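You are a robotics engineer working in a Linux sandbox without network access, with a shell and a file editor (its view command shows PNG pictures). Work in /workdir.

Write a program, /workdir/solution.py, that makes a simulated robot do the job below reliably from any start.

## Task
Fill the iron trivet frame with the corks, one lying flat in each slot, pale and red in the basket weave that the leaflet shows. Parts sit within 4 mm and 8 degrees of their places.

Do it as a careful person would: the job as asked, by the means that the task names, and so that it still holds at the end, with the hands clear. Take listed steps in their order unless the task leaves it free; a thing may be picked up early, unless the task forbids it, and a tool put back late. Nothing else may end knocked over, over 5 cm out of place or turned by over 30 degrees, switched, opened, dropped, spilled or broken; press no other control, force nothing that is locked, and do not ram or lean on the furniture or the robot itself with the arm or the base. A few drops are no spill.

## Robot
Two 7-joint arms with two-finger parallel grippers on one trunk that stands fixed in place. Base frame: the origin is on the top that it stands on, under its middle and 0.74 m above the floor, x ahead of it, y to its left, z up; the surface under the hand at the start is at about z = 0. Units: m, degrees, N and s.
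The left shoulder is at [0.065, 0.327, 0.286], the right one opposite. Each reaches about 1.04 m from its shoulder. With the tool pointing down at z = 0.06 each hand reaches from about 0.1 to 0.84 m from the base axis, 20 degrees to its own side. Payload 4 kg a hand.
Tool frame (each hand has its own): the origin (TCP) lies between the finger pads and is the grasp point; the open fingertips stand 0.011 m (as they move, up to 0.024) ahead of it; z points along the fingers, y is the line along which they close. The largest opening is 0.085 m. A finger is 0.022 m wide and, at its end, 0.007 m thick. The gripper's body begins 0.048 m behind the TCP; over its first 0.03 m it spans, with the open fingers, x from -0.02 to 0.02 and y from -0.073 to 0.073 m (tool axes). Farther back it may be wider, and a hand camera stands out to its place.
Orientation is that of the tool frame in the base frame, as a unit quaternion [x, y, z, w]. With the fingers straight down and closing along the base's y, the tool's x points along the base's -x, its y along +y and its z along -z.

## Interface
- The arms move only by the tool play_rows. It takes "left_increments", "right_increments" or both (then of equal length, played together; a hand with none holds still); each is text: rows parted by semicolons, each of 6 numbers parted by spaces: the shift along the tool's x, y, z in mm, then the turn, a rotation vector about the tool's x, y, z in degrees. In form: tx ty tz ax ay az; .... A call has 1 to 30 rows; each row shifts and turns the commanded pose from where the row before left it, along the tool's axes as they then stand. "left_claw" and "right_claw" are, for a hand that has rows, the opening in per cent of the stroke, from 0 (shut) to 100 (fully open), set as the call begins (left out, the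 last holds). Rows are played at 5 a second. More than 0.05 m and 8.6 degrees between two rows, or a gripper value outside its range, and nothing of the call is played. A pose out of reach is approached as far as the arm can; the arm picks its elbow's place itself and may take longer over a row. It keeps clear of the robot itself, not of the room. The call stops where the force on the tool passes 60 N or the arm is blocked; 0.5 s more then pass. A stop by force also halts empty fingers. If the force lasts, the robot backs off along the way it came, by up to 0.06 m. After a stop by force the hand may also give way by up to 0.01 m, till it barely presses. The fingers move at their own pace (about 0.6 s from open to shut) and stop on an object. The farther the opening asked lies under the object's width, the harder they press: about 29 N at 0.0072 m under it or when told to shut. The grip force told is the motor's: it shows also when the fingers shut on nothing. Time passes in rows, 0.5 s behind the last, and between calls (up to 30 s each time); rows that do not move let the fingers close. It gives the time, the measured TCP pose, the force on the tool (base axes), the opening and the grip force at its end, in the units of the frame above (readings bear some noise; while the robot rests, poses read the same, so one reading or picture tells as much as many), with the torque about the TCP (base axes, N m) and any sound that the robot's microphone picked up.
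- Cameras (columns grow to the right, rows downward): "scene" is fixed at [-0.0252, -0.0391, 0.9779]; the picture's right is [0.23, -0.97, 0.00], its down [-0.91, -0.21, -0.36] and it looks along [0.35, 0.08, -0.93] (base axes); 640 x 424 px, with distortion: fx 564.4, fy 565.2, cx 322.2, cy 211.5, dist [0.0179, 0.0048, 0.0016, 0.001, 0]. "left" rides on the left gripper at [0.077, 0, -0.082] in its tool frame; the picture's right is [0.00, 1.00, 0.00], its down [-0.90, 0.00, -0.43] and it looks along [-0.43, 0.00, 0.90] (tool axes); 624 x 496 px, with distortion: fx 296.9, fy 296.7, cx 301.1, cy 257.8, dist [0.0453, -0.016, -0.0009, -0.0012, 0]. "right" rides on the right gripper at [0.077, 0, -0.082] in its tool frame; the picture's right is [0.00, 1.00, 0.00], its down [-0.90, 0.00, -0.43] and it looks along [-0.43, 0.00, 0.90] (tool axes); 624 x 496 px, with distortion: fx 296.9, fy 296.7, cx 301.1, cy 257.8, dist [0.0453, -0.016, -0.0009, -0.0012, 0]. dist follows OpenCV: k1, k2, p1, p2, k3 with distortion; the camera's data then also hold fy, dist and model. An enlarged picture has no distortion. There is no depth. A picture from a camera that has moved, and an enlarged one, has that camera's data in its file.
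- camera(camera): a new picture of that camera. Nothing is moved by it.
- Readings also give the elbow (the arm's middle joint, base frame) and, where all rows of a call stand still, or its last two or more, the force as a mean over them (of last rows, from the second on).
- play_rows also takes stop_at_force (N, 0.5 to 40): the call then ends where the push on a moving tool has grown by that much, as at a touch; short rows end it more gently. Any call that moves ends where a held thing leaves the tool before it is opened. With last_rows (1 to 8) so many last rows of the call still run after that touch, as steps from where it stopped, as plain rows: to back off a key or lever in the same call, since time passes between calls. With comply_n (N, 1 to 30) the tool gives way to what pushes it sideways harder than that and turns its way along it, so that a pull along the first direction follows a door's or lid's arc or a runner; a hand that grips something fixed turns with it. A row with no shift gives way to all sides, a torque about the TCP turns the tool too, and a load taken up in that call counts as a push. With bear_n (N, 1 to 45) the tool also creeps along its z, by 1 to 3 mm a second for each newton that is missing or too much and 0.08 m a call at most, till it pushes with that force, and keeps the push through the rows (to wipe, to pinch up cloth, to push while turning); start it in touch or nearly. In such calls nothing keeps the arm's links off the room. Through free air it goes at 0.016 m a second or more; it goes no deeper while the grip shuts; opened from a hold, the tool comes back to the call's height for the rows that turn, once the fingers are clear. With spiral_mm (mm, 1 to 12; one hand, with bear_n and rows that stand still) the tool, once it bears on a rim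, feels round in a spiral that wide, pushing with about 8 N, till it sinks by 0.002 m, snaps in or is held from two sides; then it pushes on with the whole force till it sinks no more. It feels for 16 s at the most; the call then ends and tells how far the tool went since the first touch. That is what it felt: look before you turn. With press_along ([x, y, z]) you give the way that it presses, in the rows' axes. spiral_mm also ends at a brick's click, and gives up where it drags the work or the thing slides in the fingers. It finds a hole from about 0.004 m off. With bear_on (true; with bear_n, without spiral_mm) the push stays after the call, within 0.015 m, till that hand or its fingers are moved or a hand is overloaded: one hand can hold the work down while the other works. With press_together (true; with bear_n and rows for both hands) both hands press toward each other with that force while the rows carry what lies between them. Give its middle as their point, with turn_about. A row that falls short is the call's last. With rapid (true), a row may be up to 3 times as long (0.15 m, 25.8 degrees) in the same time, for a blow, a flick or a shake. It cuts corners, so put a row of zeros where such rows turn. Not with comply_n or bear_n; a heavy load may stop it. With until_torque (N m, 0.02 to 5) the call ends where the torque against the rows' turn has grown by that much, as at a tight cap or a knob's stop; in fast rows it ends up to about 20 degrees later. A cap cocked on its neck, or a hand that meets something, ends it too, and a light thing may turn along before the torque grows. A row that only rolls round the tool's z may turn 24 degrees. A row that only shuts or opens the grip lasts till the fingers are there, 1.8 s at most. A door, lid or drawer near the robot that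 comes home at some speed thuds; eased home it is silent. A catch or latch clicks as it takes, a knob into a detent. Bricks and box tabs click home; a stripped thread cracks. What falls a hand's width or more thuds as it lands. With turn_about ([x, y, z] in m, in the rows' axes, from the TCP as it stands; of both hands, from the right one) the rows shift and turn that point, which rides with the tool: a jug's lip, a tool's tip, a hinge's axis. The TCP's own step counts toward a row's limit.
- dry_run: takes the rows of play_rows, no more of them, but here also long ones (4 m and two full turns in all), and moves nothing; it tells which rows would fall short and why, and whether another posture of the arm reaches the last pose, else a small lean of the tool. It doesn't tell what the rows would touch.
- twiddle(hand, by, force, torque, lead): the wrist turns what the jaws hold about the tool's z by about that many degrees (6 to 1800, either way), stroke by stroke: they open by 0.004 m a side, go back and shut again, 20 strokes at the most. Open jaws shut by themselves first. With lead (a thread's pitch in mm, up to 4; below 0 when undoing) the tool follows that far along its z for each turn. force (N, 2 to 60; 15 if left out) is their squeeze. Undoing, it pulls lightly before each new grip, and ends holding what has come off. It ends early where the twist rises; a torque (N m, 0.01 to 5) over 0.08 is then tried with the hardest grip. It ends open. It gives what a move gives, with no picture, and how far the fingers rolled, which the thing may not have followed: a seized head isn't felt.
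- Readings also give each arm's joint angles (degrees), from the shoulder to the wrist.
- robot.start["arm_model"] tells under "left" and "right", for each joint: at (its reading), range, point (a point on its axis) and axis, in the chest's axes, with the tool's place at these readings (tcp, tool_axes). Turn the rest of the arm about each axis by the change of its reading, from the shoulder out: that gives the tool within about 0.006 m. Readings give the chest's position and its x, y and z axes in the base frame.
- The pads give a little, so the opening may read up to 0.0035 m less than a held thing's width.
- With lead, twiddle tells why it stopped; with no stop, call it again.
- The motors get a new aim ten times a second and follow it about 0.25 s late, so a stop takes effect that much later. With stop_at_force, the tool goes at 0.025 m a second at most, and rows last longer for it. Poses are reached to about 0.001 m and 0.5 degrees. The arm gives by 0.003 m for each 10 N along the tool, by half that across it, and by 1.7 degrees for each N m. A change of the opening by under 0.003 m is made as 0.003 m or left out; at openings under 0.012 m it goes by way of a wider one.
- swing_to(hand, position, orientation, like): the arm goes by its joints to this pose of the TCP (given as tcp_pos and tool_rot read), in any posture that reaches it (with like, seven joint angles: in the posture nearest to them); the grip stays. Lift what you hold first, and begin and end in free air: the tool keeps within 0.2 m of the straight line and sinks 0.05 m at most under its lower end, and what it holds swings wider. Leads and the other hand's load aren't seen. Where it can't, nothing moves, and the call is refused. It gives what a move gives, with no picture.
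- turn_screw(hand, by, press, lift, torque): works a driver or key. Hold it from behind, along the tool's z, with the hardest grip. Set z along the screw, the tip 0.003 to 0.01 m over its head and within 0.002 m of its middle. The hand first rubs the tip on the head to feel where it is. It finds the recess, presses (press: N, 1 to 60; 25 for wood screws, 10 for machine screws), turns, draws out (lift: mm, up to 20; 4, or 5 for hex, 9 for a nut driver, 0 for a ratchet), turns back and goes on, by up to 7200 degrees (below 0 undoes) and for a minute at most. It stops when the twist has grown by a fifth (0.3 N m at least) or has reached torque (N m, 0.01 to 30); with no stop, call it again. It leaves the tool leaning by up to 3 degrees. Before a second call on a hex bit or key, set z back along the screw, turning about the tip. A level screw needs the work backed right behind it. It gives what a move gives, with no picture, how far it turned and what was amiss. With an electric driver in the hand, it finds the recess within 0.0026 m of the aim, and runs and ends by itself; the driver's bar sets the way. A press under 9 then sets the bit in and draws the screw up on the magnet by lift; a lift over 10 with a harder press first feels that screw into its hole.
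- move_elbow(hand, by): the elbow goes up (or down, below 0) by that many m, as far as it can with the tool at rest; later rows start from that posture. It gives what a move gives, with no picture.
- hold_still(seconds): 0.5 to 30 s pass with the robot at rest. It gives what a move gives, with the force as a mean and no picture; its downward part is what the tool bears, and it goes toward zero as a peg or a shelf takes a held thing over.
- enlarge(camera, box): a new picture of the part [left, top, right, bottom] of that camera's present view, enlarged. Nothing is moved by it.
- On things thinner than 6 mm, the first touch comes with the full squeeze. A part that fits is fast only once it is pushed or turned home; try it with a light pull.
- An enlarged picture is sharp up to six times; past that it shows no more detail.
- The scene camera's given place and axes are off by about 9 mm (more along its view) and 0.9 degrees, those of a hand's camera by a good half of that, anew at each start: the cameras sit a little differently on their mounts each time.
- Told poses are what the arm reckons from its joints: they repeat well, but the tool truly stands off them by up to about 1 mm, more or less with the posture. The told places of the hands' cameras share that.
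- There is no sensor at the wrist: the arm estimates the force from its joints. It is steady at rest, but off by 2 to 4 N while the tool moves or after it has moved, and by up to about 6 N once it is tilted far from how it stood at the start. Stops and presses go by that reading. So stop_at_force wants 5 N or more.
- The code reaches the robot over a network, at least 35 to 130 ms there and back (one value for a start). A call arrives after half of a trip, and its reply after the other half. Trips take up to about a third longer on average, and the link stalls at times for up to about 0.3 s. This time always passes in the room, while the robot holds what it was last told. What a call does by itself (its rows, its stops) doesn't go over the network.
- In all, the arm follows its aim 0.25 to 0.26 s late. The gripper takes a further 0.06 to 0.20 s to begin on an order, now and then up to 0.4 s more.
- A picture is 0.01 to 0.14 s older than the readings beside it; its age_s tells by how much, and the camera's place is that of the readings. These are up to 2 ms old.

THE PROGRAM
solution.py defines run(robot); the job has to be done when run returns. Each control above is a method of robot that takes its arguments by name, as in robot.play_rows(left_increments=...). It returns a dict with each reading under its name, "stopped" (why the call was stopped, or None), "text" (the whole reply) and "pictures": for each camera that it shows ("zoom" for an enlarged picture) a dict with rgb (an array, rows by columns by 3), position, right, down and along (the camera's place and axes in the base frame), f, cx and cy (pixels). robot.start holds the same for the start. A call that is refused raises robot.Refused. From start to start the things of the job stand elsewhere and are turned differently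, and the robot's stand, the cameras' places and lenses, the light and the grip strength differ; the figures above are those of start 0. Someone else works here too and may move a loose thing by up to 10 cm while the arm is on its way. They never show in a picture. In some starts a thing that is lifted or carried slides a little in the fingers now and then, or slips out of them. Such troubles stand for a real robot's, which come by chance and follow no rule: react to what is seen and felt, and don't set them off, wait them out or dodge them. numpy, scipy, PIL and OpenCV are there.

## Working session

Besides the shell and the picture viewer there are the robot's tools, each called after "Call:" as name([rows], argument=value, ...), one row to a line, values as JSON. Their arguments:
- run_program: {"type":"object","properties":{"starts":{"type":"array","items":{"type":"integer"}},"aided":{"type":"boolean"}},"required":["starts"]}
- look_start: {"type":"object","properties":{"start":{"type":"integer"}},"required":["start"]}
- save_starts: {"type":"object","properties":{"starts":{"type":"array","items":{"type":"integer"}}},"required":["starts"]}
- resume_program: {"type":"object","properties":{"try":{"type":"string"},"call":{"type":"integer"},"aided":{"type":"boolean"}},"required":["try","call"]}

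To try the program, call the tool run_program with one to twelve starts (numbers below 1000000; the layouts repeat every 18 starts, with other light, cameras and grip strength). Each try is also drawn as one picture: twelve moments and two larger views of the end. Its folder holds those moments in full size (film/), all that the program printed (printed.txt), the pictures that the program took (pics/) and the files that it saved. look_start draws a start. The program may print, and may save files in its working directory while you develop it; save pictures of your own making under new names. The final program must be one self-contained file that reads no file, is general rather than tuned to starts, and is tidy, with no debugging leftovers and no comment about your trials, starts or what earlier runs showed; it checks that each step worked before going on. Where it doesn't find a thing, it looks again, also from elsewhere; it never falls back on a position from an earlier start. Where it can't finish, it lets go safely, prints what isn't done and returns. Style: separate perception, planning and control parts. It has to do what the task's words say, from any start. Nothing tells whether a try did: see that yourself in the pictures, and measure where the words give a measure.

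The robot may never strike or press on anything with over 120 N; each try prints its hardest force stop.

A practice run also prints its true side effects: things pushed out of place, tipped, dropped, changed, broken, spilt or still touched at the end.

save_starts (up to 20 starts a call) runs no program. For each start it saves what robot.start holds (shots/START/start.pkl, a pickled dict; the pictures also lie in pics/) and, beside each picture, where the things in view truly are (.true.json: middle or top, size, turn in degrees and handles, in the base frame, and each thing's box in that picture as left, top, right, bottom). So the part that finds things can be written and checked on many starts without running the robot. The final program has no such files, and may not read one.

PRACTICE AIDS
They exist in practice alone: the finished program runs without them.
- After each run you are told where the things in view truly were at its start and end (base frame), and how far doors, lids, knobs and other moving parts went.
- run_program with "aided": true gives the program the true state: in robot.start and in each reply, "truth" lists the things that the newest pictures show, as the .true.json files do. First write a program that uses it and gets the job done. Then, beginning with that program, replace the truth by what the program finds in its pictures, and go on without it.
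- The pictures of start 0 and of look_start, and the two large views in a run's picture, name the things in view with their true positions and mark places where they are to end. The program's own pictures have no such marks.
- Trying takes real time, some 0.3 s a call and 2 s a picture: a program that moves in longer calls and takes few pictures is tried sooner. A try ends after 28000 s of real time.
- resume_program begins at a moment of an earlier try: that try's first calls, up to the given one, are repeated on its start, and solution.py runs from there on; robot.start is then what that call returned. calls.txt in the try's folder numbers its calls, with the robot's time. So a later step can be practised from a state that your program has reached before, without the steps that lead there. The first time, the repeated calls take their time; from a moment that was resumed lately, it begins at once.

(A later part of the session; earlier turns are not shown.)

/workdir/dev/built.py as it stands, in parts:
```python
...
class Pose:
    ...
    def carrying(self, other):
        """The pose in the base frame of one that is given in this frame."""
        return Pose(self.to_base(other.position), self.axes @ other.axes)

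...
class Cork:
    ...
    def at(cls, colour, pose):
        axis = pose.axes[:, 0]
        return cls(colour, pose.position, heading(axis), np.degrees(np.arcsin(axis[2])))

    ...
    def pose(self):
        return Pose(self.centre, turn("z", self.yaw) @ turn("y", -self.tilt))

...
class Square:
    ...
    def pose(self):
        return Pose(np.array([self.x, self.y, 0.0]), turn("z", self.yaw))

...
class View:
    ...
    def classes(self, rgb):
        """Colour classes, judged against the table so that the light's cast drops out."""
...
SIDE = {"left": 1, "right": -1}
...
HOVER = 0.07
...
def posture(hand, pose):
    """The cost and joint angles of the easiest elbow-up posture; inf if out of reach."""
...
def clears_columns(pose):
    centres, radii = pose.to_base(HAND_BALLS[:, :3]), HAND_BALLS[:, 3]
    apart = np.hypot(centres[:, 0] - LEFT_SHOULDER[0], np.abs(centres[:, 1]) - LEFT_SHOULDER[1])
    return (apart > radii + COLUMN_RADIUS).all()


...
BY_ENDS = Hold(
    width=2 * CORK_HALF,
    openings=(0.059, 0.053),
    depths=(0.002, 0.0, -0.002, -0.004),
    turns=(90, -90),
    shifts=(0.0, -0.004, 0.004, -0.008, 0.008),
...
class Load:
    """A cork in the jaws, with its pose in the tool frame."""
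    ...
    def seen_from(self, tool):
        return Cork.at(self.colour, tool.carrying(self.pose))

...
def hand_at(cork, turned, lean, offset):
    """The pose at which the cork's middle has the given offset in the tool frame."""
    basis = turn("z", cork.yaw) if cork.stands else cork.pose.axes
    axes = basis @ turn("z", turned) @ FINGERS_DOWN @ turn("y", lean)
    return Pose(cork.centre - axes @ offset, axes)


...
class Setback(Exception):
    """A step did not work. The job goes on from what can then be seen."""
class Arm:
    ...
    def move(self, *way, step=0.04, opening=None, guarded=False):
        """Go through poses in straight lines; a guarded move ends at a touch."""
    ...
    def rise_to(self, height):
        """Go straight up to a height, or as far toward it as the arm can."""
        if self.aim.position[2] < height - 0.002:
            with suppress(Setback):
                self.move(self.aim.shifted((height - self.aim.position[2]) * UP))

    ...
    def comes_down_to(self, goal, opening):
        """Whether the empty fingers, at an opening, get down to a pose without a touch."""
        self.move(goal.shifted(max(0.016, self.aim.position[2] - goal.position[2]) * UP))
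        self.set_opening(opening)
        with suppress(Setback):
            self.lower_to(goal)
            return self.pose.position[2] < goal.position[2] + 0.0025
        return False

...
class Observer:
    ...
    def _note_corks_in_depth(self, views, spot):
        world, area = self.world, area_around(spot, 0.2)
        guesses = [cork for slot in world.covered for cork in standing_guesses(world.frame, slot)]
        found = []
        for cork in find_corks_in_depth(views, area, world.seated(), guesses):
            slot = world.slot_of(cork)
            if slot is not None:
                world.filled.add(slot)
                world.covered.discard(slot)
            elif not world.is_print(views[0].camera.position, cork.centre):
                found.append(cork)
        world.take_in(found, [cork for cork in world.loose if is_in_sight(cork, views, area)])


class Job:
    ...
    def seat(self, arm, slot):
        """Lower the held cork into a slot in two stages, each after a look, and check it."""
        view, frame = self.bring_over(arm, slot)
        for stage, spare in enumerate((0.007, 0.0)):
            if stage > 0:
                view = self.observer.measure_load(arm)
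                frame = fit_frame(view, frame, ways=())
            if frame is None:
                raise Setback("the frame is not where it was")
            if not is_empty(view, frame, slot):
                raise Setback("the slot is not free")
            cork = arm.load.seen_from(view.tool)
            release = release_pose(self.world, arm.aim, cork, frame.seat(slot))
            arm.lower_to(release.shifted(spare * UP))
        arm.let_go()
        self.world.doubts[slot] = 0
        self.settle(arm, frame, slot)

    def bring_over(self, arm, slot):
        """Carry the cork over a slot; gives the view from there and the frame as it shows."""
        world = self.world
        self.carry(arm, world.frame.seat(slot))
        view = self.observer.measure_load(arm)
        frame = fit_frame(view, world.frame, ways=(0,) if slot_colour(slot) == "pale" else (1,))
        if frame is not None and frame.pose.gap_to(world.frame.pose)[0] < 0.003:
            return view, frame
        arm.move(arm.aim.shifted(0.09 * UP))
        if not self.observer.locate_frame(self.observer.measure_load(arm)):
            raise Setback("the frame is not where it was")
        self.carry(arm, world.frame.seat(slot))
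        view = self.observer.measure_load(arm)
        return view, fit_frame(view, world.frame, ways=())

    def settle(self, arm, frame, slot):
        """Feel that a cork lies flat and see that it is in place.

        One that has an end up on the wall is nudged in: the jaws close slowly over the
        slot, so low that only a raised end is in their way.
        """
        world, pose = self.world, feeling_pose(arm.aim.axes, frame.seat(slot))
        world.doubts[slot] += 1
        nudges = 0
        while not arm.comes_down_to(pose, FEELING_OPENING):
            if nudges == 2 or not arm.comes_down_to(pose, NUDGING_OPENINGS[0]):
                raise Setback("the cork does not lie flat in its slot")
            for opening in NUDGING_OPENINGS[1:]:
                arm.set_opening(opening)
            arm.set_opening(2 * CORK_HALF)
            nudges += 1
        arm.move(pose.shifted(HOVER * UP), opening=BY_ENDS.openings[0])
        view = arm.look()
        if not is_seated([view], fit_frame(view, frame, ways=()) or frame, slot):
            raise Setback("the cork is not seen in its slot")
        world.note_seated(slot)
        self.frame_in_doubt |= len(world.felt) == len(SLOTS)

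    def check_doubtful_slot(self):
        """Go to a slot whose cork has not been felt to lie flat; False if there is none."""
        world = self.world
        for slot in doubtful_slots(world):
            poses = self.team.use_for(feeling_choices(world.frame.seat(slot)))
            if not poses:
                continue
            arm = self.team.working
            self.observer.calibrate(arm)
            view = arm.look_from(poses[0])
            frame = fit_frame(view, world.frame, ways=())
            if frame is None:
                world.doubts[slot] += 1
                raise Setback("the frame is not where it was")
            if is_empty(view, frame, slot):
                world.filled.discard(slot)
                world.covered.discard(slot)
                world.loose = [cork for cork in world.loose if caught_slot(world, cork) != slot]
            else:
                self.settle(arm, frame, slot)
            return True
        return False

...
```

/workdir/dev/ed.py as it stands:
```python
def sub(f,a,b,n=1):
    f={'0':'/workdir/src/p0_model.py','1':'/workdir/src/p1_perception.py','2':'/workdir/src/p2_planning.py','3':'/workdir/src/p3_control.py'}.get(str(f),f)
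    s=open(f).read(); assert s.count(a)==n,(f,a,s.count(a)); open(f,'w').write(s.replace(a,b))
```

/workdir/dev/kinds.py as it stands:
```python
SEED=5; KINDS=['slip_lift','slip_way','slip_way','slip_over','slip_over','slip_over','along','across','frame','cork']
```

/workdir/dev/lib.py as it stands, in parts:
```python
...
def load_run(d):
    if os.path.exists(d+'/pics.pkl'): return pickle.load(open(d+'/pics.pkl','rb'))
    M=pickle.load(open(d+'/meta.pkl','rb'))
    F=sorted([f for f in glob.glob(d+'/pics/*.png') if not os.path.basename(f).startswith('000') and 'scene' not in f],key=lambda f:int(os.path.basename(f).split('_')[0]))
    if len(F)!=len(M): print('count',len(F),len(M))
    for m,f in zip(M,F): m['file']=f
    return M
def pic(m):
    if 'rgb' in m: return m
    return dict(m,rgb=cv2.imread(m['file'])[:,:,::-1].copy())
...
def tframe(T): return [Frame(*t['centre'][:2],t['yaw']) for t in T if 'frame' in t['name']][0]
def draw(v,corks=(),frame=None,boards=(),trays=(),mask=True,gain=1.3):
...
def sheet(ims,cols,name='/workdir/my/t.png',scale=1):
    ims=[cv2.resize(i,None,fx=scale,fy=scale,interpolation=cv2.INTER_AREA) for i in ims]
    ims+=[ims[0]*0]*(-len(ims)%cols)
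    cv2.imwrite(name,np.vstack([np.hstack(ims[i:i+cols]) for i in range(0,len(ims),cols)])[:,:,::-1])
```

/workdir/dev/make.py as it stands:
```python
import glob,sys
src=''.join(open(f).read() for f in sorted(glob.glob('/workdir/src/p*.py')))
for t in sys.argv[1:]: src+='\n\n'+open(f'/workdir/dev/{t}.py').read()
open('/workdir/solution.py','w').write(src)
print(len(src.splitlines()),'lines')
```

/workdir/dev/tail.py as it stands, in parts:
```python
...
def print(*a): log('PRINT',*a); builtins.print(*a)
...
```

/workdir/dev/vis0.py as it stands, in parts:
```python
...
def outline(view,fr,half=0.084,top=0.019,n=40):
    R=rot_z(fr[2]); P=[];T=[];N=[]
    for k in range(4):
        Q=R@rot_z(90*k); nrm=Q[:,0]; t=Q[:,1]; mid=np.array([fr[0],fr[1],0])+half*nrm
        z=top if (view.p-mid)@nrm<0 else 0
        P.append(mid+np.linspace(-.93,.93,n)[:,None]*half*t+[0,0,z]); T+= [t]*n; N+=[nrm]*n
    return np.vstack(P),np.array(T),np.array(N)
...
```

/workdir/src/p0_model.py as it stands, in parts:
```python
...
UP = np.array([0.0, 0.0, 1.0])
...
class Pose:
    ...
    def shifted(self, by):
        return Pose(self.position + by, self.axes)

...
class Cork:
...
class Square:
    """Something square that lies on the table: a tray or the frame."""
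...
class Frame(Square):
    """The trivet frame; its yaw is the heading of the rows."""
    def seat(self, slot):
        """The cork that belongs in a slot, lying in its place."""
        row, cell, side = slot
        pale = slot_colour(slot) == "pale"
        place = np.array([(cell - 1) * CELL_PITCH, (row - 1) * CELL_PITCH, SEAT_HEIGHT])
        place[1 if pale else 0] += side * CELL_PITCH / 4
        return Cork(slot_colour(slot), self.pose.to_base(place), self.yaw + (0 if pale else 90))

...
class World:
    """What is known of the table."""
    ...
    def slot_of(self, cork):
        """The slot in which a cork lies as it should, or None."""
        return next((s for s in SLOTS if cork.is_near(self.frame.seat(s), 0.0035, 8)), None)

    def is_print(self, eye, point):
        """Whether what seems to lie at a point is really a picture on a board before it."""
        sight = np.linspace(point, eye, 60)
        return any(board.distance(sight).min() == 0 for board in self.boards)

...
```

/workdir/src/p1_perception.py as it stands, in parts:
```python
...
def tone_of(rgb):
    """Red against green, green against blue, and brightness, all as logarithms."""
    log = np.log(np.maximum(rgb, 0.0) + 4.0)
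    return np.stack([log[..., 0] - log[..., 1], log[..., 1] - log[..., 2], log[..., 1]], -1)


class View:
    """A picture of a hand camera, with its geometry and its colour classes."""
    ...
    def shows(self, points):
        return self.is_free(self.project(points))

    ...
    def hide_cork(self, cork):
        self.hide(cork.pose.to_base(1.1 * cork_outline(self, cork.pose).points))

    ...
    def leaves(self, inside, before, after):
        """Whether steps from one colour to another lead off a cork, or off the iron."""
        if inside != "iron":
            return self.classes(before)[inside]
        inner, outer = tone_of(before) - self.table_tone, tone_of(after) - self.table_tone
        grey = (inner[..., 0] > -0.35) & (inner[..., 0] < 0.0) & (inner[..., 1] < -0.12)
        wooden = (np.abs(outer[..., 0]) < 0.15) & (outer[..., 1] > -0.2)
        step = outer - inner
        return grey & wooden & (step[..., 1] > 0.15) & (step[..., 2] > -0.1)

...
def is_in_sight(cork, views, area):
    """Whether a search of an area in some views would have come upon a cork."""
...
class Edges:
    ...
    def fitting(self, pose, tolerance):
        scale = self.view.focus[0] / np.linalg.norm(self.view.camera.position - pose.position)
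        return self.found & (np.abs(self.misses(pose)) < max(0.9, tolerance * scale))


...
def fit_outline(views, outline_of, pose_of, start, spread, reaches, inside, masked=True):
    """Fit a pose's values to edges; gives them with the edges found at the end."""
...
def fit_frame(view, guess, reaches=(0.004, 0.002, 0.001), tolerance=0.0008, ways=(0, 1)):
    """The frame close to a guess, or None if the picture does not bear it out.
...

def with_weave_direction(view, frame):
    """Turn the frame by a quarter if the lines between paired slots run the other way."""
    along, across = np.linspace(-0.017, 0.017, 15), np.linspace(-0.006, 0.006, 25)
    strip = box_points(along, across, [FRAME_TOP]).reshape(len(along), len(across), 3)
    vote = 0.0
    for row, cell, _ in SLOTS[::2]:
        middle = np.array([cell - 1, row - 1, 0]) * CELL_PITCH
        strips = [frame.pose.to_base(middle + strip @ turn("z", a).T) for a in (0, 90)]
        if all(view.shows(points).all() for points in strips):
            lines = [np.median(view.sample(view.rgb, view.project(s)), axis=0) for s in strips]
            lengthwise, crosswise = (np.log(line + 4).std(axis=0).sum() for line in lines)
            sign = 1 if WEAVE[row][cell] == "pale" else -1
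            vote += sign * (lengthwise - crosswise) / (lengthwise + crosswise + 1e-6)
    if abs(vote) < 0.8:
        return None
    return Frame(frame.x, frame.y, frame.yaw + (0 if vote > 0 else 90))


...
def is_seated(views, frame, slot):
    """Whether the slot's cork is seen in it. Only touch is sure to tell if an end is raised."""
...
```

```bash
cd /workdir && cat dev/lib.py && sed -n 80,135p src/p2_planning.py
```

```text
import glob,pickle,os,sys,time,json,numpy as np,cv2
src=''.join(open(f).read() for f in sorted(glob.glob('/workdir/src/p*.py')))
open('/workdir/dev/built.py','w').write(src)
from built import *
np.set_printoptions(precision=2,suppress=True,linewidth=200)
def load_run(d):
    if os.path.exists(d+'/pics.pkl'): return pickle.load(open(d+'/pics.pkl','rb'))
    M=pickle.load(open(d+'/meta.pkl','rb'))
    F=sorted([f for f in glob.glob(d+'/pics/*.png') if not os.path.basename(f).startswith('000') and 'scene' not in f],key=lambda f:int(os.path.basename(f).split('_')[0]))
    if len(F)!=len(M): print('count',len(F),len(M))
    for m,f in zip(M,F): m['file']=f
    return M
def pic(m):
    if 'rgb' in m: return m
    return dict(m,rgb=cv2.imread(m['file'])[:,:,::-1].copy())
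def tcorks(T): return [Cork('pale' if 'pale' in t['name'] else 'red',np.array(t['centre']),t['yaw']+90,t['tilt']-90) for t in T if 'cork' in t['name']]
def tframe(T): return [Frame(*t['centre'][:2],t['yaw']) for t in T if 'frame' in t['name']][0]
def draw(v,corks=(),frame=None,boards=(),trays=(),mask=True,gain=1.3):
    im=np.clip(v.rgb*gain,0,255).astype(np.uint8).copy()
    if mask:
        cv2.drawContours(im,cv2.findContours((v.free>0).astype(np.uint8),cv2.RETR_LIST,cv2.CHAIN_APPROX_NONE)[0],-1,(0,128,255),1)
    def dots(P,c):
        for u in v.project(P): cv2.circle(im,tuple(int(k) for k in np.round(u*16)),8,c,-1,cv2.LINE_AA,4)
    for c in corks: dots(c.pose.to_base(cork_outline(v,c.pose).points),(0,255,255) if c.colour=='pale' else (0,255,0))
    if frame: dots(frame.pose.to_base(frame_outline(v,frame.pose).points),(255,0,255))
    for b in boards: dots(b.foot.to_base(box_points([0],np.linspace(-1,1,80)*b.half_width,[0])),(255,0,0))
    for t in trays:
        s=np.linspace(-1,1,30)*TRAY_HALF; dots(t.pose.to_base(np.r_[box_points(s,(-TRAY_HALF,TRAY_HALF),[0.01]),box_points((-TRAY_HALF,TRAY_HALF),s,[0.01])]),(255,255,0))
    return im
def sheet(ims,cols,name='/workdir/my/t.png',scale=1):
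    ims=[cv2.resize(i,None,fx=scale,fy=scale,interpolation=cv2.INTER_AREA) for i in ims]
    ims+=[ims[0]*0]*(-len(ims)%cols)
    cv2.imwrite(name,np.vstack([np.hstack(ims[i:i+cols]) for i in range(0,len(ims),cols)])[:,:,::-1])
    cost[(margins.min(axis=1) < 10) | (bend > JOINT_LIMITS[3] - 2.5) | (bend < 15)] = np.inf
    cost[joints[:, 5] < LEAST_WRIST_BEND] = np.inf
    cost[np.linalg.norm((origin + elbow)[:, :2], axis=1) < ELBOW_CLEARANCE] = np.inf
    return cost.min(), joints[cost.argmin()]


def clears_boards(world, pose):
    centres, radii = pose.to_base(HAND_BALLS[:, :3]), HAND_BALLS[:, 3]
    return all((board.distance(centres) > radii + BOARD_MARGIN).all() for board in world.boards)


def clears_columns(pose):
    centres, radii = pose.to_base(HAND_BALLS[:, :3]), HAND_BALLS[:, 3]
    apart = np.hypot(centres[:, 0] - LEFT_SHOULDER[0], np.abs(centres[:, 1]) - LEFT_SHOULDER[1])
    return (apart > radii + COLUMN_RADIUS).all()


def pose_cost(world, hand, pose):
    """Like posture, and inf where the hand would come too near a board or the robot."""
    clear = clears_boards(world, pose) and clears_columns(pose)
    return posture(hand, pose) if clear else (np.inf, None)


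def approach_cost(world, hand, pose):
    """Like pose_cost, and inf unless the hand can also hover over the pose."""
    cost, joints = pose_cost(world, hand, pose)
    if np.isfinite(cost) and np.isfinite(pose_cost(world, hand, pose.shifted(HOVER * UP))[0]):
        return cost, joints
    return np.inf, None


def lowest_point(pose):
    return (pose.to_base(HAND_BALLS[:, :3])[:, 2] - HAND_BALLS[:, 3]).min()


def swing_routes(world, hand, joints, goal):
    """Lists of poses with joint angles that lead to the goal and keep clear of the room."""
    here = tool_pose(hand, joints)
    floor = min(SWING_FLOOR, lowest_point(here), lowest_point(goal) - 0.005)
    hub = Pose(np.array([0.33, 0.1 * SIDE[hand], 0.36]), FINGERS_DOWN)
    rises = sorted(product((0, 0.08, 0.16, 0.25), repeat=2), key=sum)
    for middle, (first, last) in product(([], [hub]), rises):
        way = [here.shifted(first * UP)] * (first > 0) + middle
        way += [goal.shifted(last * UP)] * (last > 0) + [goal]
        costs, postures = zip(*(posture(hand, pose) for pose in way))
        if np.isfinite(costs).all():
            legs = zip((joints,) + postures, postures)
            passed = (tool_pose(hand, q) for a, b in legs for q in np.linspace(a, b, 25)[2:])
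            if all(clears_boards(world, p) and lowest_point(p) > floor for p in passed):
                yield list(zip(way, postures))


def unflipping_route(hand, joints):
    """Poses with joint angles that take a flipped wrist back, by way of a straight one."""
    roll, spin = np.sign(joints[[4, 6]] + 0.01) * (160, 90)
    flipped = np.array([45, 0, 0, 120, roll, -LEAST_WRIST_BEND, spin])
```

```bash
cd /workdir/dev && cat > t50.py <<'E'
from lib import *
M=load_run('/workdir/runs/017_start214'); ims=[]
for i in (23,24,33,34):
    m=M[i]; v=View(pic(m),m['width'],m['mount'],m['tone']); f=Frame(*m['frame'])
    ld=Load(m['load'][0],BY_ENDS,Pose(*m['load'][1:]))
    for c in [ld.seen_from(v.tool)]+[f.seat(s) for s in m['filled']]: v.hide_cork(c)
    start=np.array([f.x,f.y,f.yaw])
    values,(e,)=fit_outline([v],frame_outline,lambda v:Frame(*v).pose,start,(0.003,0.003,1.0),(0.004,0.002,0.001),'iron')
    p=Frame(*values).pose; ok=e.fitting(p,0.0008)
    print(i,m['tag'],values*[1e3,1e3,1],np.bincount(e.outline.sides[ok],minlength=4),np.bincount(e.outline.sides[e.visible],minlength=4),tframe(m['truth']))
    im=draw(v)
    for u,o,vi in zip(e.pixels,ok,e.visible):
        if vi: cv2.circle(im,tuple(int(k) for k in u),1,(0,255,0) if o else (255,0,0),-1)
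    ims.append(im)
sheet(ims,2)
w=World(frame=Frame(.261,.107,96.5),trays=[Square(.281,.375,21),Square(.257,-.18,83)])
c=Cork('pale',np.array([.127,.291,.011]),28,0,1.0); w.loose=[c]
for hand in SIDE:
  for t in (90,-90):
    for lean in (0,20,30,45):
        p=hand_at(c,t,lean,(0,0,0.022)); print(hand,t,lean,clears_columns(p),posture(hand,p)[0],posture(hand,p.shifted(HOVER*UP))[0])
E
python3 t50.py
```

```text
23 measure_load<bring_over [373.97   3.19  79.85] [45 30 22  2] [45 36 53 72] Frame(x=0.374, y=0.003, yaw=-100.0)
24 measure_load<seat [373.59   3.22  80.13] [15  0 16  6] [15  0 45 66] Frame(x=0.374, y=0.003, yaw=-100.0)
33 measure_load<bring_over [374.22   2.99  80.09] [44 31 22  3] [44 37 50 72] Frame(x=0.374, y=0.003, yaw=-100.0)
34 measure_load<seat [372.99   3.04  80.29] [16  0 15  3] [16  0 45 66] Frame(x=0.374, y=0.003, yaw=-100.0)
left 90 0 False inf inf
left 90 20 False inf inf
left 90 30 False inf inf
left 90 45 False inf inf
left -90 0 False inf inf
left -90 20 False inf inf
left -90 30 False inf inf
left -90 45 False 1.1235979765271016 1.3333333333333333
right 90 0 False inf inf
right 90 20 False inf inf
right 90 30 False inf inf
right 90 45 False inf inf
right -90 0 False inf inf
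right -90 20 False 0.0 0.0
right -90 30 False 0.0 0.0
right -90 45 False 0.7015353438528109 0.0
```

View /workdir/my/t.png

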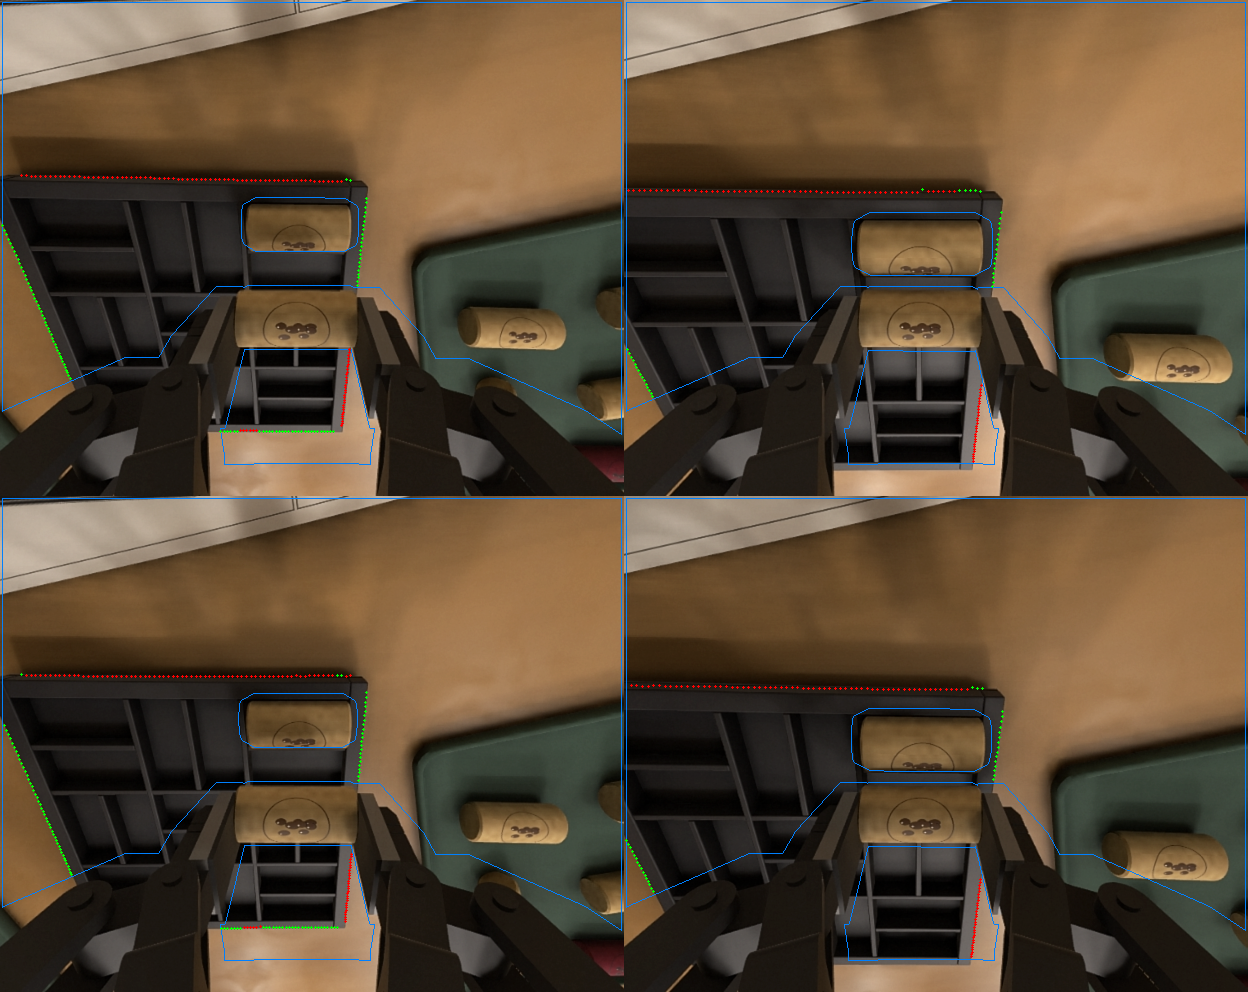

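```bash
cd /workdir/dev && cat t33.py; cat > t51.py <<'E'
from lib import *
M=load_run('/workdir/runs/017_start214')
m=M[24]; v=View(pic(m),m['width'],m['mount'],m['tone'])
print(m['tone'])
for x in (60,200,300):
    print(x); 
    for y in range(178,204,2): c=v.rgb[y,x-2:x+3].mean(0); print('  ',y,c,tone_of(c)-v.table_tone)
y=430
for x in range(340,366,2): c=v.rgb[y-2:y+3,x].mean(0); print('  ',x,c,tone_of(c)-v.table_tone)
E
python3 t51.py
```

```text
from lib import *
import built
from multiprocessing import Pool
runs=sorted(glob.glob('/workdir/runs/009*')+glob.glob('/workdir/runs/010*')+glob.glob('/workdir/runs/012*'))
L0=View.leaves
def variant(k):
    def leaves(self,inside,before,after):
        r=L0(self,inside,before,after)
        if inside=='iron' and k is not None: r=r&(tone_of(after)[...,2]-tone_of(before)[...,2]>k)
        return r
    View.leaves=leaves
VAR=eval(sys.argv[1])
def one(d):
    M=load_run(d); rng=np.random.default_rng(0); out=[]; ref={}
    for i,m in enumerate(M):
        if m['mount'] is not None and m['hand'] not in ref: ref[m['hand']]=Frame(*m['frame'])
        if 'seat' not in m['tag'] or i%2: continue
        f=ref[m['hand']]
        v=View(pic(m),m['width'],m['mount'],m['tone'])
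        if m['load']:
            for c in [Cork.at(m['load'][0],v.tool.carrying(Pose(*m['load'][1:])))]+[f.seat(s) for s in m['filled']]: v.hide_cork(c)
        g=Frame(f.x+rng.normal()*.001,f.y+rng.normal()*.001,f.yaw)
        row=[]
        for k in VAR:
            variant(k); r=fit_frame(v,g,ways=())
            row.append([np.nan]*3 if r is None else [*((np.array([r.x-f.x,r.y-f.y,0])@v.tool.axes)[:2]*1e3),r.yaw-f.yaw])
        out.append(row)
    return np.array(out)
with Pool(2) as p: R=p.map(one,runs)
for d,r in zip(runs,R): print(d[-12:],*[np.r_[np.isnan(r[:,k,0]).sum(),np.nanmin(r[:,k,0]),np.nanmax(r[:,k,0]),np.nanmax(np.abs(r[:,k,1]))].round(1) for k in range(len(VAR))])
A=np.concatenate(R); print(len(A))
for k in range(len(VAR)): print(VAR[k],np.isnan(A[:,k,0]).sum(),np.nanstd(A[:,k],axis=0),np.nanpercentile(np.abs(A[:,k]),99,axis=0))
[0.3  0.45 4.44]
60
   178 [38.8 25.4 10.4] [ 0.07  0.26 -1.06]
   180 [36.  23.2  9.4] [ 0.08  0.25 -1.14]
   182 [31.2 19.8  7.6] [ 0.09  0.26 -1.27]
   184 [26.4 15.8  5.8] [ 0.13  0.25 -1.45]
   186 [22.  13.2  4.4] [ 0.11  0.26 -1.6 ]
   188 [27.2 20.  13. ] [-0.04 -0.11 -1.26]
   190 [19.8 14.   8.6] [-0.02 -0.1  -1.55]
   192 [35.6 29.2 23.4] [-0.12 -0.26 -0.94]
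   194 [36.8 31.2 25.4] [-0.15 -0.27 -0.88]
   196 [26.2 21.4 17.8] [-0.13 -0.3  -1.21]
   198 [31.2 27.6 25.4] [-0.19 -0.38 -0.99]
   200 [34.6 30.6 28.8] [-0.19 -0.4  -0.9 ]
   202 [35.6 32.  30. ] [-0.21 -0.4  -0.86]
200
   178 [49.4 33.8 17. ] [ 0.04  0.13 -0.81]
   180 [39.  25.8 10.8] [ 0.07  0.25 -1.05]
   182 [34.8 22.6  8.6] [ 0.08  0.29 -1.16]
   184 [31.6 20.4  7.6] [ 0.08  0.29 -1.25]
   186 [28.  17.4  6.4] [ 0.1   0.27 -1.38]
   188 [24.  13.8  4.4] [ 0.15  0.3  -1.56]
   190 [30.  22.  15.2] [-0.03 -0.15 -1.18]
   192 [29.2 22.8 16.4] [-0.09 -0.18 -1.15]
   194 [34.4 27.2 20. ] [-0.09 -0.19 -1.  ]
   196 [35.6 28.8 22. ] [-0.11 -0.22 -0.95]
   198 [22.6 18.  13.4] [-0.11 -0.22 -1.35]
   200 [28.6 25.  22.6] [-0.18 -0.37 -1.07]
   202 [29.8 26.2 24.2] [-0.19 -0.39 -1.03]
300
   178 [58.2 41.6 23.2] [ 0.01  0.06 -0.62]
   180 [46.  31.6 15.4] [ 0.04  0.15 -0.87]
   182 [41.4 27.2 12.4] [ 0.07  0.19 -1.  ]
   184 [37.2 24.4 10. ] [ 0.07  0.25 -1.09]
   186 [32.4 21.2  7.6] [ 0.07  0.32 -1.21]
   188 [28.  17.6  6. ] [ 0.09  0.32 -1.37]
   190 [26.8 17.8  9. ] [ 0.04  0.06 -1.36]
   192 [22.6 16.4 10.4] [-0.04 -0.11 -1.42]
   194 [31.6 25.4 18.8] [-0.11 -0.2  -1.06]
   196 [33.4 26.2 19.6] [-0.09 -0.21 -1.03]
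   198 [26.6 21.4 17.2] [-0.11 -0.27 -1.21]
   200 [33.8 30.8 29.2] [-0.22 -0.41 -0.89]
   202 [43.6 40.4 38.8] [-0.23 -0.42 -0.65]
   340 [93.6 89.  86.6] [-0.25 -0.43  0.09]
   342 [97.4 92.2 89. ] [-0.25 -0.42  0.13]
   344 [98.8 93.4 90.4] [-0.25 -0.42  0.14]
   346 [98.4 93.4 90.2] [-0.25 -0.42  0.14]
   348 [98.6 93.2 90.6] [-0.25 -0.43  0.14]
   350 [99.4 93.4 89.6] [-0.24 -0.41  0.14]
   352 [99. 83. 70.] [-0.13 -0.29  0.03]
   354 [153.6 126.6 101.8] [-0.11 -0.24  0.43]
   356 [153.  125.2 100.2] [-0.11 -0.24  0.42]
   358 [153.2 126.  100.8] [-0.11 -0.24  0.43]
   360 [156.  128.  103.4] [-0.11 -0.25  0.44]
   362 [157.2 129.2 104.6] [-0.11 -0.25  0.45]
   364 [158.2 130.4 106. ] [-0.11 -0.25  0.46]
```

```bash
cd /workdir && awk '$1>225 && $1<250' runs/017_start213/log.txt | cut -c1-200; grep -c "not where it was" runs/01[2-7]*/log.txt | grep -v ":0"; for f in runs/01[2-7]*/log.txt; do grep -B3 "frame is not where" $f | grep "pic" | tail -n +1 | awk -v f=$f '{printf "%s ", $4} END{if(NR)print f}'; done
```

```text
 236.1    pic 28 measure_load<bring_over
 237.7    pic 29 measure_load<bring_over
 242.2    pic 30 measure_load<bring_over
 242.2 PRINT Setback: the frame is not where it was.
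 247.6    pic 31 measure_load<carry_to_tray
runs/012_start204/log.txt:1
runs/016_start208/log.txt:1
runs/016_start213/log.txt:1
runs/016_start214/log.txt:2
runs/017_start211/log.txt:1
runs/017_start213/log.txt:1
runs/017_start214/log.txt:3
measure_load<bring_over measure_load<bring_over measure_load<bring_over runs/016_start213/log.txt
measure_load<bring_over measure_load<seat measure_load<bring_over measure_load<bring_over runs/016_start214/log.txt
measure_load<bring_over measure_load<bring_over measure_load<bring_over runs/017_start213/log.txt
measure_load<bring_over measure_load<seat measure_load<bring_over measure_load<seat measure_load<bring_over measure_load<bring_over runs/017_start214/log.txt
```

```bash
cd /workdir/dev && cat > t52.py <<'E'
from lib import *
ims=[]
for d,idx in (('017_start213',(28,29,30)),('017_start214',None)):
  M=load_run('/workdir/runs/'+d)
  if idx is None: idx=[i for i,m in enumerate(M) if 925<m['clock']<937]; print(idx)
  for i in idx:
    m=M[i]; v=View(pic(m),m['width'],m['mount'],m['tone']); f=Frame(*m['frame'])
    ld=Load(m['load'][0],BY_ENDS,Pose(*m['load'][1:]))
    for c in [ld.seen_from(v.tool)]+[f.seat(s) for s in m['filled']]: v.hide_cork(c)
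    start=np.array([f.x,f.y,f.yaw])
    values,(e,)=fit_outline([v],frame_outline,lambda v:Frame(*v).pose,start,(0.003,0.003,1.0),(0.004,0.002,0.001),'iron')
    p=Frame(*values).pose; ok=e.fitting(p,0.0008)
    print(i,m['tag'],start*[1e3,1e3,1],values*[1e3,1e3,1],np.bincount(e.outline.sides[ok],minlength=4),np.bincount(e.outline.sides[e.visible],minlength=4),tframe(m['truth']))
    im=draw(v)
    for u,o,vi in zip(e.pixels,ok,e.visible):
        if vi: cv2.circle(im,tuple(int(k) for k in u),1,(0,255,0) if o else (255,0,0),-1)
    ims.append(im)
sheet(ims,3,scale=0.8)
E
python3 t52.py
```

```text
28 measure_load<bring_over [260.31 107.03  96.49] [260.5  106.99  96.52] [11  0 22  7] [45  0 22 72] Frame(x=0.261, y=0.107, yaw=-83.0)
29 measure_load<bring_over [260.31 107.03  96.49] [260.1  107.58  96.52] [32 13 55 20] [41 36 55 72] Frame(x=0.261, y=0.107, yaw=-83.0)
30 measure_load<bring_over [260.12 107.58  96.52] [260.76 107.17  96.49] [12  0 23  4] [45  0 23 72] Frame(x=0.261, y=0.107, yaw=-83.0)
[123, 124]
123 measure_load<bring_over [318.2   25.61  80.03] [320.97  25.11  79.83] [0 0 0 1] [68 51  7 46] Frame(x=0.374, y=0.003, yaw=-100.0)
124 measure_load<bring_over [318.2   25.61  80.03] [321.23  25.06  79.81] [0 0 0 1] [72 72  9 72] Frame(x=0.374, y=0.003, yaw=-100.0)
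```

View /workdir/my/t.png

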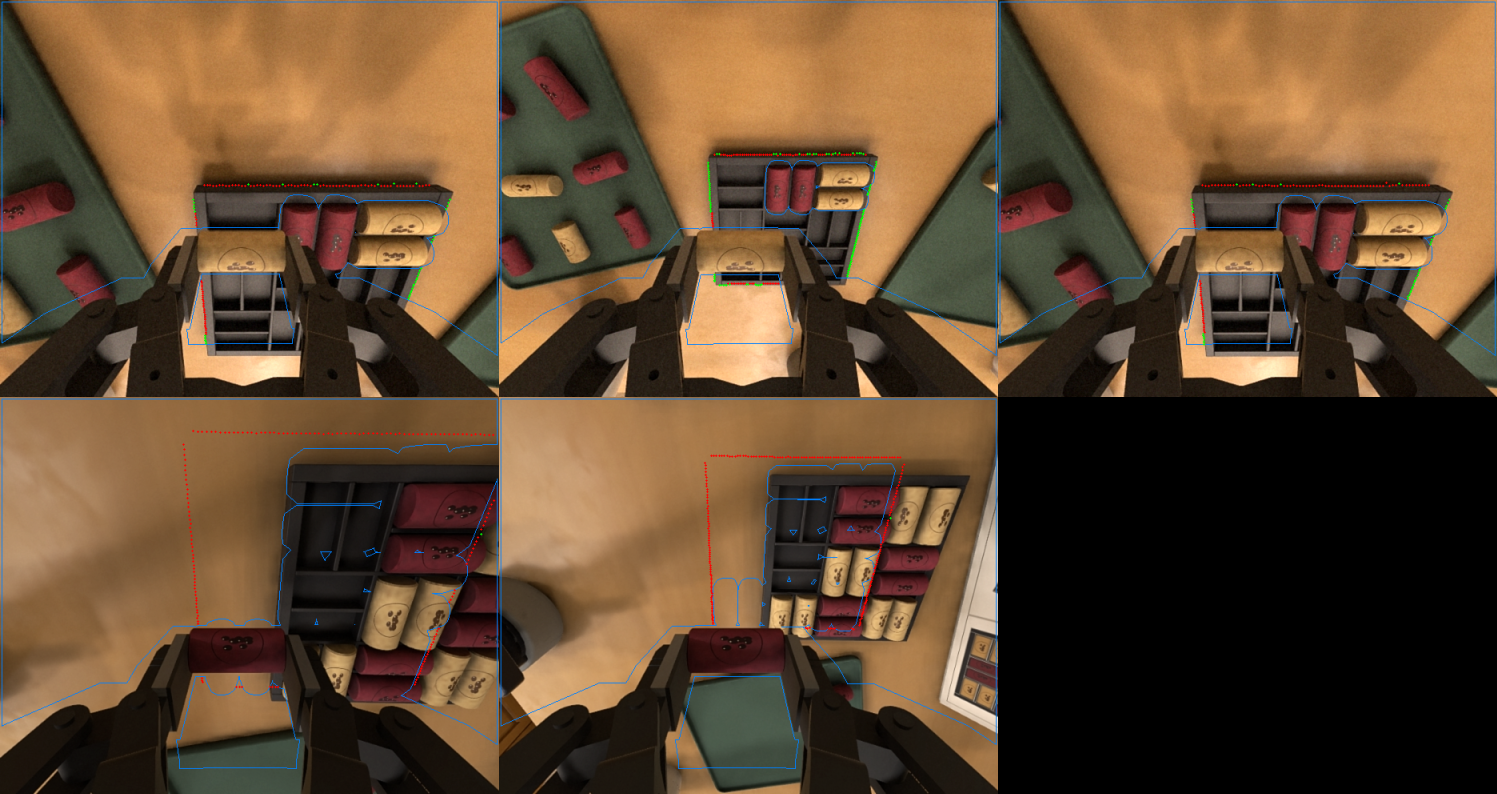

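```bash
cd /workdir/dev && cat > t53.py <<'E'
from lib import *
import built
from multiprocessing import Pool
runs=sorted(glob.glob('/workdir/runs/012*')+glob.glob('/workdir/runs/017*')+glob.glob('/workdir/runs/010*'))
def variant(y,s,b):
    def leaves(self,inside,before,after):
        if inside != "iron": return self.classes(before)[inside]
        inner, outer = tone_of(before) - self.table_tone, tone_of(after) - self.table_tone
        grey = (inner[..., 0] > -0.35) & (inner[..., 0] < 0.0) & (inner[..., 1] < -0.12)
        wooden = (np.abs(outer[..., 0]) < 0.17) & (outer[..., 1] > y)
        step = outer - inner
        return grey & wooden & (step[..., 1] > s) & (step[..., 2] > b)
    View.leaves=leaves
VAR=[(-.2,.15,-.1),(-.3,.12,-.1),(-.35,.1,-.1),(-.3,.12,-.3)]
def raw(v,g):
    values,(e,)=fit_outline([v],frame_outline,lambda v:Frame(*v).pose,np.array([g.x,g.y,g.yaw]),(0.003,0.003,1.0),(0.004,0.002,0.001),'iron')
    p=Frame(*values).pose; c=np.bincount(e.outline.sides[e.fitting(p,0.0008)],minlength=4)
    return values,c,e.visible.sum()
def one(d):
    M=load_run(d); rng=np.random.default_rng(0); out=[]; ref={}
    for i,m in enumerate(M):
        if m['mount'] is not None and m['hand'] not in ref: ref[m['hand']]=Frame(*m['frame'])
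        if not ('measure_load<seat' in m['tag'] or 'measure_load<bring' in m['tag']): continue
        f=ref[m['hand']]
        if np.hypot(f.x-m['frame'][0],f.y-m['frame'][1])>0.003: continue
        v=View(pic(m),m['width'],m['mount'],m['tone'])
        for c in [Cork.at(m['load'][0],v.tool.carrying(Pose(*m['load'][1:])))]+[f.seat(s) for s in m['filled']]: v.hide_cork(c)
        g=Frame(f.x+rng.normal()*.0007,f.y+rng.normal()*.0007,f.yaw)
        a=rng.uniform(0,6.28); r=rng.uniform(0.006,0.05); h=Frame(f.x+r*np.cos(a),f.y+r*np.sin(a),f.yaw+rng.uniform(-1,1)*rng.choice([0,10]))
        row=[]
        for k in VAR:
            variant(*k); rr=[]
            for gg in (g,h):
                val,c,n=raw(v,gg); along=int(abs(v.tool.axes[:,1]@f.pose.axes[:,1])>0.7)
                rr.append([*((np.array([val[0]-f.x,val[1]-f.y,0])@v.tool.axes)[:2]*1e3),val[2]-f.yaw,c[1-along]+c[3-along],c[along]+c[2+along],n])
            row.append(rr)
        out.append(row)
    return np.array(out)
with Pool(2) as p: R=p.map(one,runs)
pickle.dump((VAR,R),open('t53.pkl','wb'))
E
time python3 t53.py; cat > t54.py <<'E'
import pickle,numpy as np
np.set_printoptions(precision=2,suppress=True,linewidth=200)
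VAR,R=pickle.load(open('t53.pkl','rb')); A=np.concatenate([r for r in R if len(r)]); print(A.shape)
for k,v in enumerate(VAR):
  for mn,sh in ((40,.33),(30,.25),(25,.2)):
    g,h=A[:,k,0],A[:,k,1]
    ok=lambda a:(a[:,4]>=10)&(a[:,3]+a[:,4]>=np.maximum(mn,sh*a[:,5]))
    o=ok(g); x=o&(g[:,3]>=10); b=ok(h)&(np.abs(h[:,:2]).max(1)>3)
    print(v,mn,sh,'fail',(~o).sum(),'cross fixed',x.sum(),'std along %.2f max %.2f cross %.2f max %.2f yaw max %.2f'%(g[o,1].std(),np.abs(g[o,1]).max(),g[x,0].std(),np.abs(g[x,0]).max(),np.abs(g[o,2]).max()),'false',b.sum(),'false both fixed',(b&(h[:,3]>=10)).sum())
E
python3 t54.py
```

```text
(822, 4, 2, 6)
(-0.2, 0.15, -0.1) 40 0.33 fail 8 cross fixed 760 std along 0.47 max 1.43 cross 0.52 max 3.36 yaw max 0.78 false 48 false both fixed 3
(-0.2, 0.15, -0.1) 30 0.25 fail 0 cross fixed 762 std along 0.47 max 1.43 cross 0.51 max 3.36 yaw max 0.78 false 56 false both fixed 3
(-0.2, 0.15, -0.1) 25 0.2 fail 0 cross fixed 762 std along 0.47 max 1.43 cross 0.51 max 3.36 yaw max 0.78 false 60 false both fixed 3
(-0.3, 0.12, -0.1) 40 0.33 fail 0 cross fixed 769 std along 0.47 max 1.43 cross 0.54 max 3.33 yaw max 0.52 false 49 false both fixed 5
(-0.3, 0.12, -0.1) 30 0.25 fail 0 cross fixed 769 std along 0.47 max 1.43 cross 0.54 max 3.33 yaw max 0.52 false 57 false both fixed 5
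(-0.3, 0.12, -0.1) 25 0.2 fail 0 cross fixed 769 std along 0.47 max 1.43 cross 0.54 max 3.33 yaw max 0.52 false 63 false both fixed 7
(-0.35, 0.1, -0.1) 40 0.33 fail 0 cross fixed 770 std along 0.47 max 1.43 cross 0.54 max 3.33 yaw max 0.51 false 49 false both fixed 6
(-0.35, 0.1, -0.1) 30 0.25 fail 0 cross fixed 770 std along 0.47 max 1.43 cross 0.54 max 3.33 yaw max 0.51 false 58 false both fixed 6
(-0.35, 0.1, -0.1) 25 0.2 fail 0 cross fixed 770 std along 0.47 max 1.43 cross 0.54 max 3.33 yaw max 0.51 false 65 false both fixed 7
(-0.3, 0.12, -0.3) 40 0.33 fail 0 cross fixed 780 std along 0.48 max 1.43 cross 0.55 max 3.12 yaw max 0.57 false 56 false both fixed 10
(-0.3, 0.12, -0.3) 30 0.25 fail 0 cross fixed 780 std along 0.48 max 1.43 cross 0.55 max 3.12 yaw max 0.57 false 66 false both fixed 11
(-0.3, 0.12, -0.3) 25 0.2 fail 0 cross fixed 780 std along 0.48 max 1.43 cross 0.55 max 3.12 yaw max 0.57 false 71 false both fixed 11
real	0m51.522s
user	1m30.503s
sys	0m1.304s
```

```bash
cd /workdir && awk '$1>180 && $1<260' runs/017_start209/log.txt | cut -c1-300 | head -20; echo; awk '$1>750 && $1<870' runs/017_start211/log.txt | grep -v "  pic" | cut -c1-400 | head -24
```

```text
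 193.2   feel 0.032 pos [425.  -7.  57.] yaw -176 lean 0 dz -0.9 [-0.1, -0.9, 0.4]
 194.4    pic 17 settle<g
 194.4  target left pale [ 291. -208.   23.] 98 -13 sup 0.85 cost 0.1
 197.6    pic 18 look_again<pick
 197.6 PICK left pale [ 291. -210.   22.] ends pos [ 290. -206.   42.] yaw -171 lean 0 off [ 0. -0. 20.] cost 0.0 sup 0.69 err [3.  0.8 6.4]
 203.8 PRINT Setback: the jaws did not close on the cork.
 205.2 EXAMINE (array([ 0.3, -0.2]),)
 216.5    pic 19 look_from<_stereo_views
 219.6    pic 20 look_from<_stereo_views
 222.0    pic 21 look_from<_stereo_views
 222.0 STATE frame [356.6  39.4  94.4] filled 1 covered set() trays [array([288., 336.,  78.]), array([ 289., -213.,    3.])] boards [array([507., 123.,   1., 223.])] loose Counter({'pale': 9, 'red': 8}) []
 222.0 INSPECT_FRAME ()
 230.2    pic 22 look_from<_stereo_views
 233.1    pic 23 look_from<_stereo_views
 235.8    pic 24 look_from<_stereo_views
 235.8 STATE frame [356.3  39.5  94.4] filled 1 covered set() trays [array([288., 336.,  78.]), array([ 289., -213.,    3.])] boards [array([507., 123.,   1., 223.])] loose Counter({'pale': 9, 'red': 8}) [('pale', array([ 213., -141.,   14.]), 168, 13, 0.81)]
 235.8  target left pale [ 361. -208.   17.] 92 2 sup 0.88 cost 0.1
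 244.2    pic 25 look_again<pick
 244.2 PICK left pale [ 361. -208.   16.] ends pos [ 361. -208.   36.] yaw 1 lean 0 off [-0.  0. 20.] cost 0.1 sup 1.00 err [0.9 0.1 0.1]
 253.6    pic 26 measure_load<bring_over

 755.7   letgo pos [403.  74.  53.] yaw 168 lean -0 inhand [-0.1  0.1 19. ] z 34.7 w 0.046 F [0.1, 0.0, 0.4]
 756.9  settle (2, 2, -1)
 760.9   feel 0.032 pos [403.  75.  57.] yaw 168 lean -0 dz -0.0 [0.8, -0.7, 0.7]
 762.0 SEATED (2, 2, -1) (array([-1.1,  0.4,  0. ]), 0)
 762.0  target left pale [384. -93.  18.] 87 -18 sup 0.97 cost 12.4
 769.7 PRINT Setback: the cork is not where it was seen.
 770.8 EXAMINE (array([ 0.4, -0.1]),)
 790.8 STATE frame [431.7  16.3  78.4] filled 17 covered set() trays [array([350., 271.,  85.]), array([ 302., -244.,    9.])] boards [array([550.,   1.,   0., 228.])] loose Counter({'pale': 1, 'red': 1}) [('pale', array([384., -92.,  19.]), 87, -18, 1.0), ('red', array([436.,  47.,  37.]), 165, -8, 0.66)]
 790.8 INSPECT_FRAME ()
 809.9 STATE frame [431.7  16.4  78.4] filled 17 covered set() trays [array([350., 271.,  85.]), array([ 302., -244.,    9.])] boards [array([550.,   1.,   0., 228.])] loose Counter({'pale': 1}) [('pale', array([384., -93.,  18.]), 87, -19, 1.0)]
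 809.9  target left pale [384. -93.  18.] 87 -19 sup 1.00 cost 12.2
 829.9 PICK left pale [384. -92.  19.] SIDES pos [384. -86.  37.] yaw 87 lean 19 off [ 0.   0.  19.5] cost 12.0 sup 1.00 err [ 0.2 -0.2  1. ]
 842.9   letgo pos [ 356. -169.   37.] yaw 87 lean 0 inhand [ 0.   0.  19.5] z 17.3 w 0.0216 F [0.7, 0.6, -0.2]
 845.6 EXAMINE (array([ 0.4, -0.2]),)
 851.1 MOVED pale cork [0.356, -0.169, 0.016] -3.0 90
 856.4 STATE frame [431.7  16.4  78.4] filled 17 covered set() trays [array([350., 271.,  85.]), array([ 303., -244.,    9.])] boards [array([550.,   1.,   0., 228.])] loose Counter({'pale': 1}) []
 856.4  target left pale [ 357. -170.   17.] 87 -3 sup 0.92 cost 0.2
 865.1 PICK left pale [ 357. -170.   16.] ends pos [ 357. -170.   36.] yaw -3 lean 0 off [ 0.  0. 20.] cost 0.0 sup 1.00 err [ 0.8 -0.6  0.1]
```

```bash
cd /workdir/dev && cp -r ../src ../src_bak2 && cat > e5.py <<'E'
from ed import sub
sub(1,'''        wooden = (np.abs(outer[..., 0]) < 0.15) & (outer[..., 1] > -0.2)
        step = outer - inner
        return grey & wooden & (step[..., 1] > 0.15) & (step[..., 2] > -0.1)''','''        wooden = (np.abs(outer[..., 0]) < 0.17) & (outer[..., 1] > -0.3)
        step = outer - inner
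        return grey & wooden & (step[..., 1] > 0.12) & (step[..., 2] > -0.1)''')
sub(1,'''def with_weave_direction(view, frame):''','''def refined(view, frame):
    """A frame that was just measured, corrected by as much of its rim as a close view shows."""
    return fit_frame(view, frame, ways=()) or frame


def with_weave_direction(view, frame):''')
sub(3,'''        self.move(goal.shifted(max(0.016, self.aim.position[2] - goal.position[2]) * UP))
''','''        self.rise_to(goal.position[2] + 0.016)
''')
sub(3,'''                frame = fit_frame(view, frame, ways=())
            if frame is None:
                raise Setback("the frame is not where it was")
''','''                frame = refined(view, frame)
''')
sub(3,'''        return view, fit_frame(view, world.frame, ways=())''','''        return view, refined(view, world.frame)''')
sub(3,'''is_seated([view], fit_frame(view, frame, ways=()) or frame, slot)''','''is_seated([view], refined(view, frame), slot)''')
sub(3,'''            frame = fit_frame(view, world.frame, ways=())
            if frame is None:
                world.doubts[slot] += 1
                raise Setback("the frame is not where it was")
''','''            frame = refined(view, world.frame)
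''')
sub(3,'''            slot = world.slot_of(cork)
            if slot is not None:
                world.filled.add(slot)
                world.covered.discard(slot)
            elif not world.is_print(views[0].camera.position, cork.centre):
                found.append(cork)
''','''            slot = world.slot_of(cork)
            if slot is not None:
                world.filled.add(slot)
                world.covered.discard(slot)
            elif world.is_print(views[0].camera.position, cork.centre):
                continue
            elif is_in_sight(cork, views, area) or not any(map(cork.overlaps, world.loose)):
                found.append(cork)
''')
E
python3 e5.py && cd .. && sed -i 's/SEED=5/SEED=7/' dev/kinds.py && python3 dev/make.py tail kinds fault && python3 -c "import solution" && rm -f log.txt
```

```text
2131 lines
```

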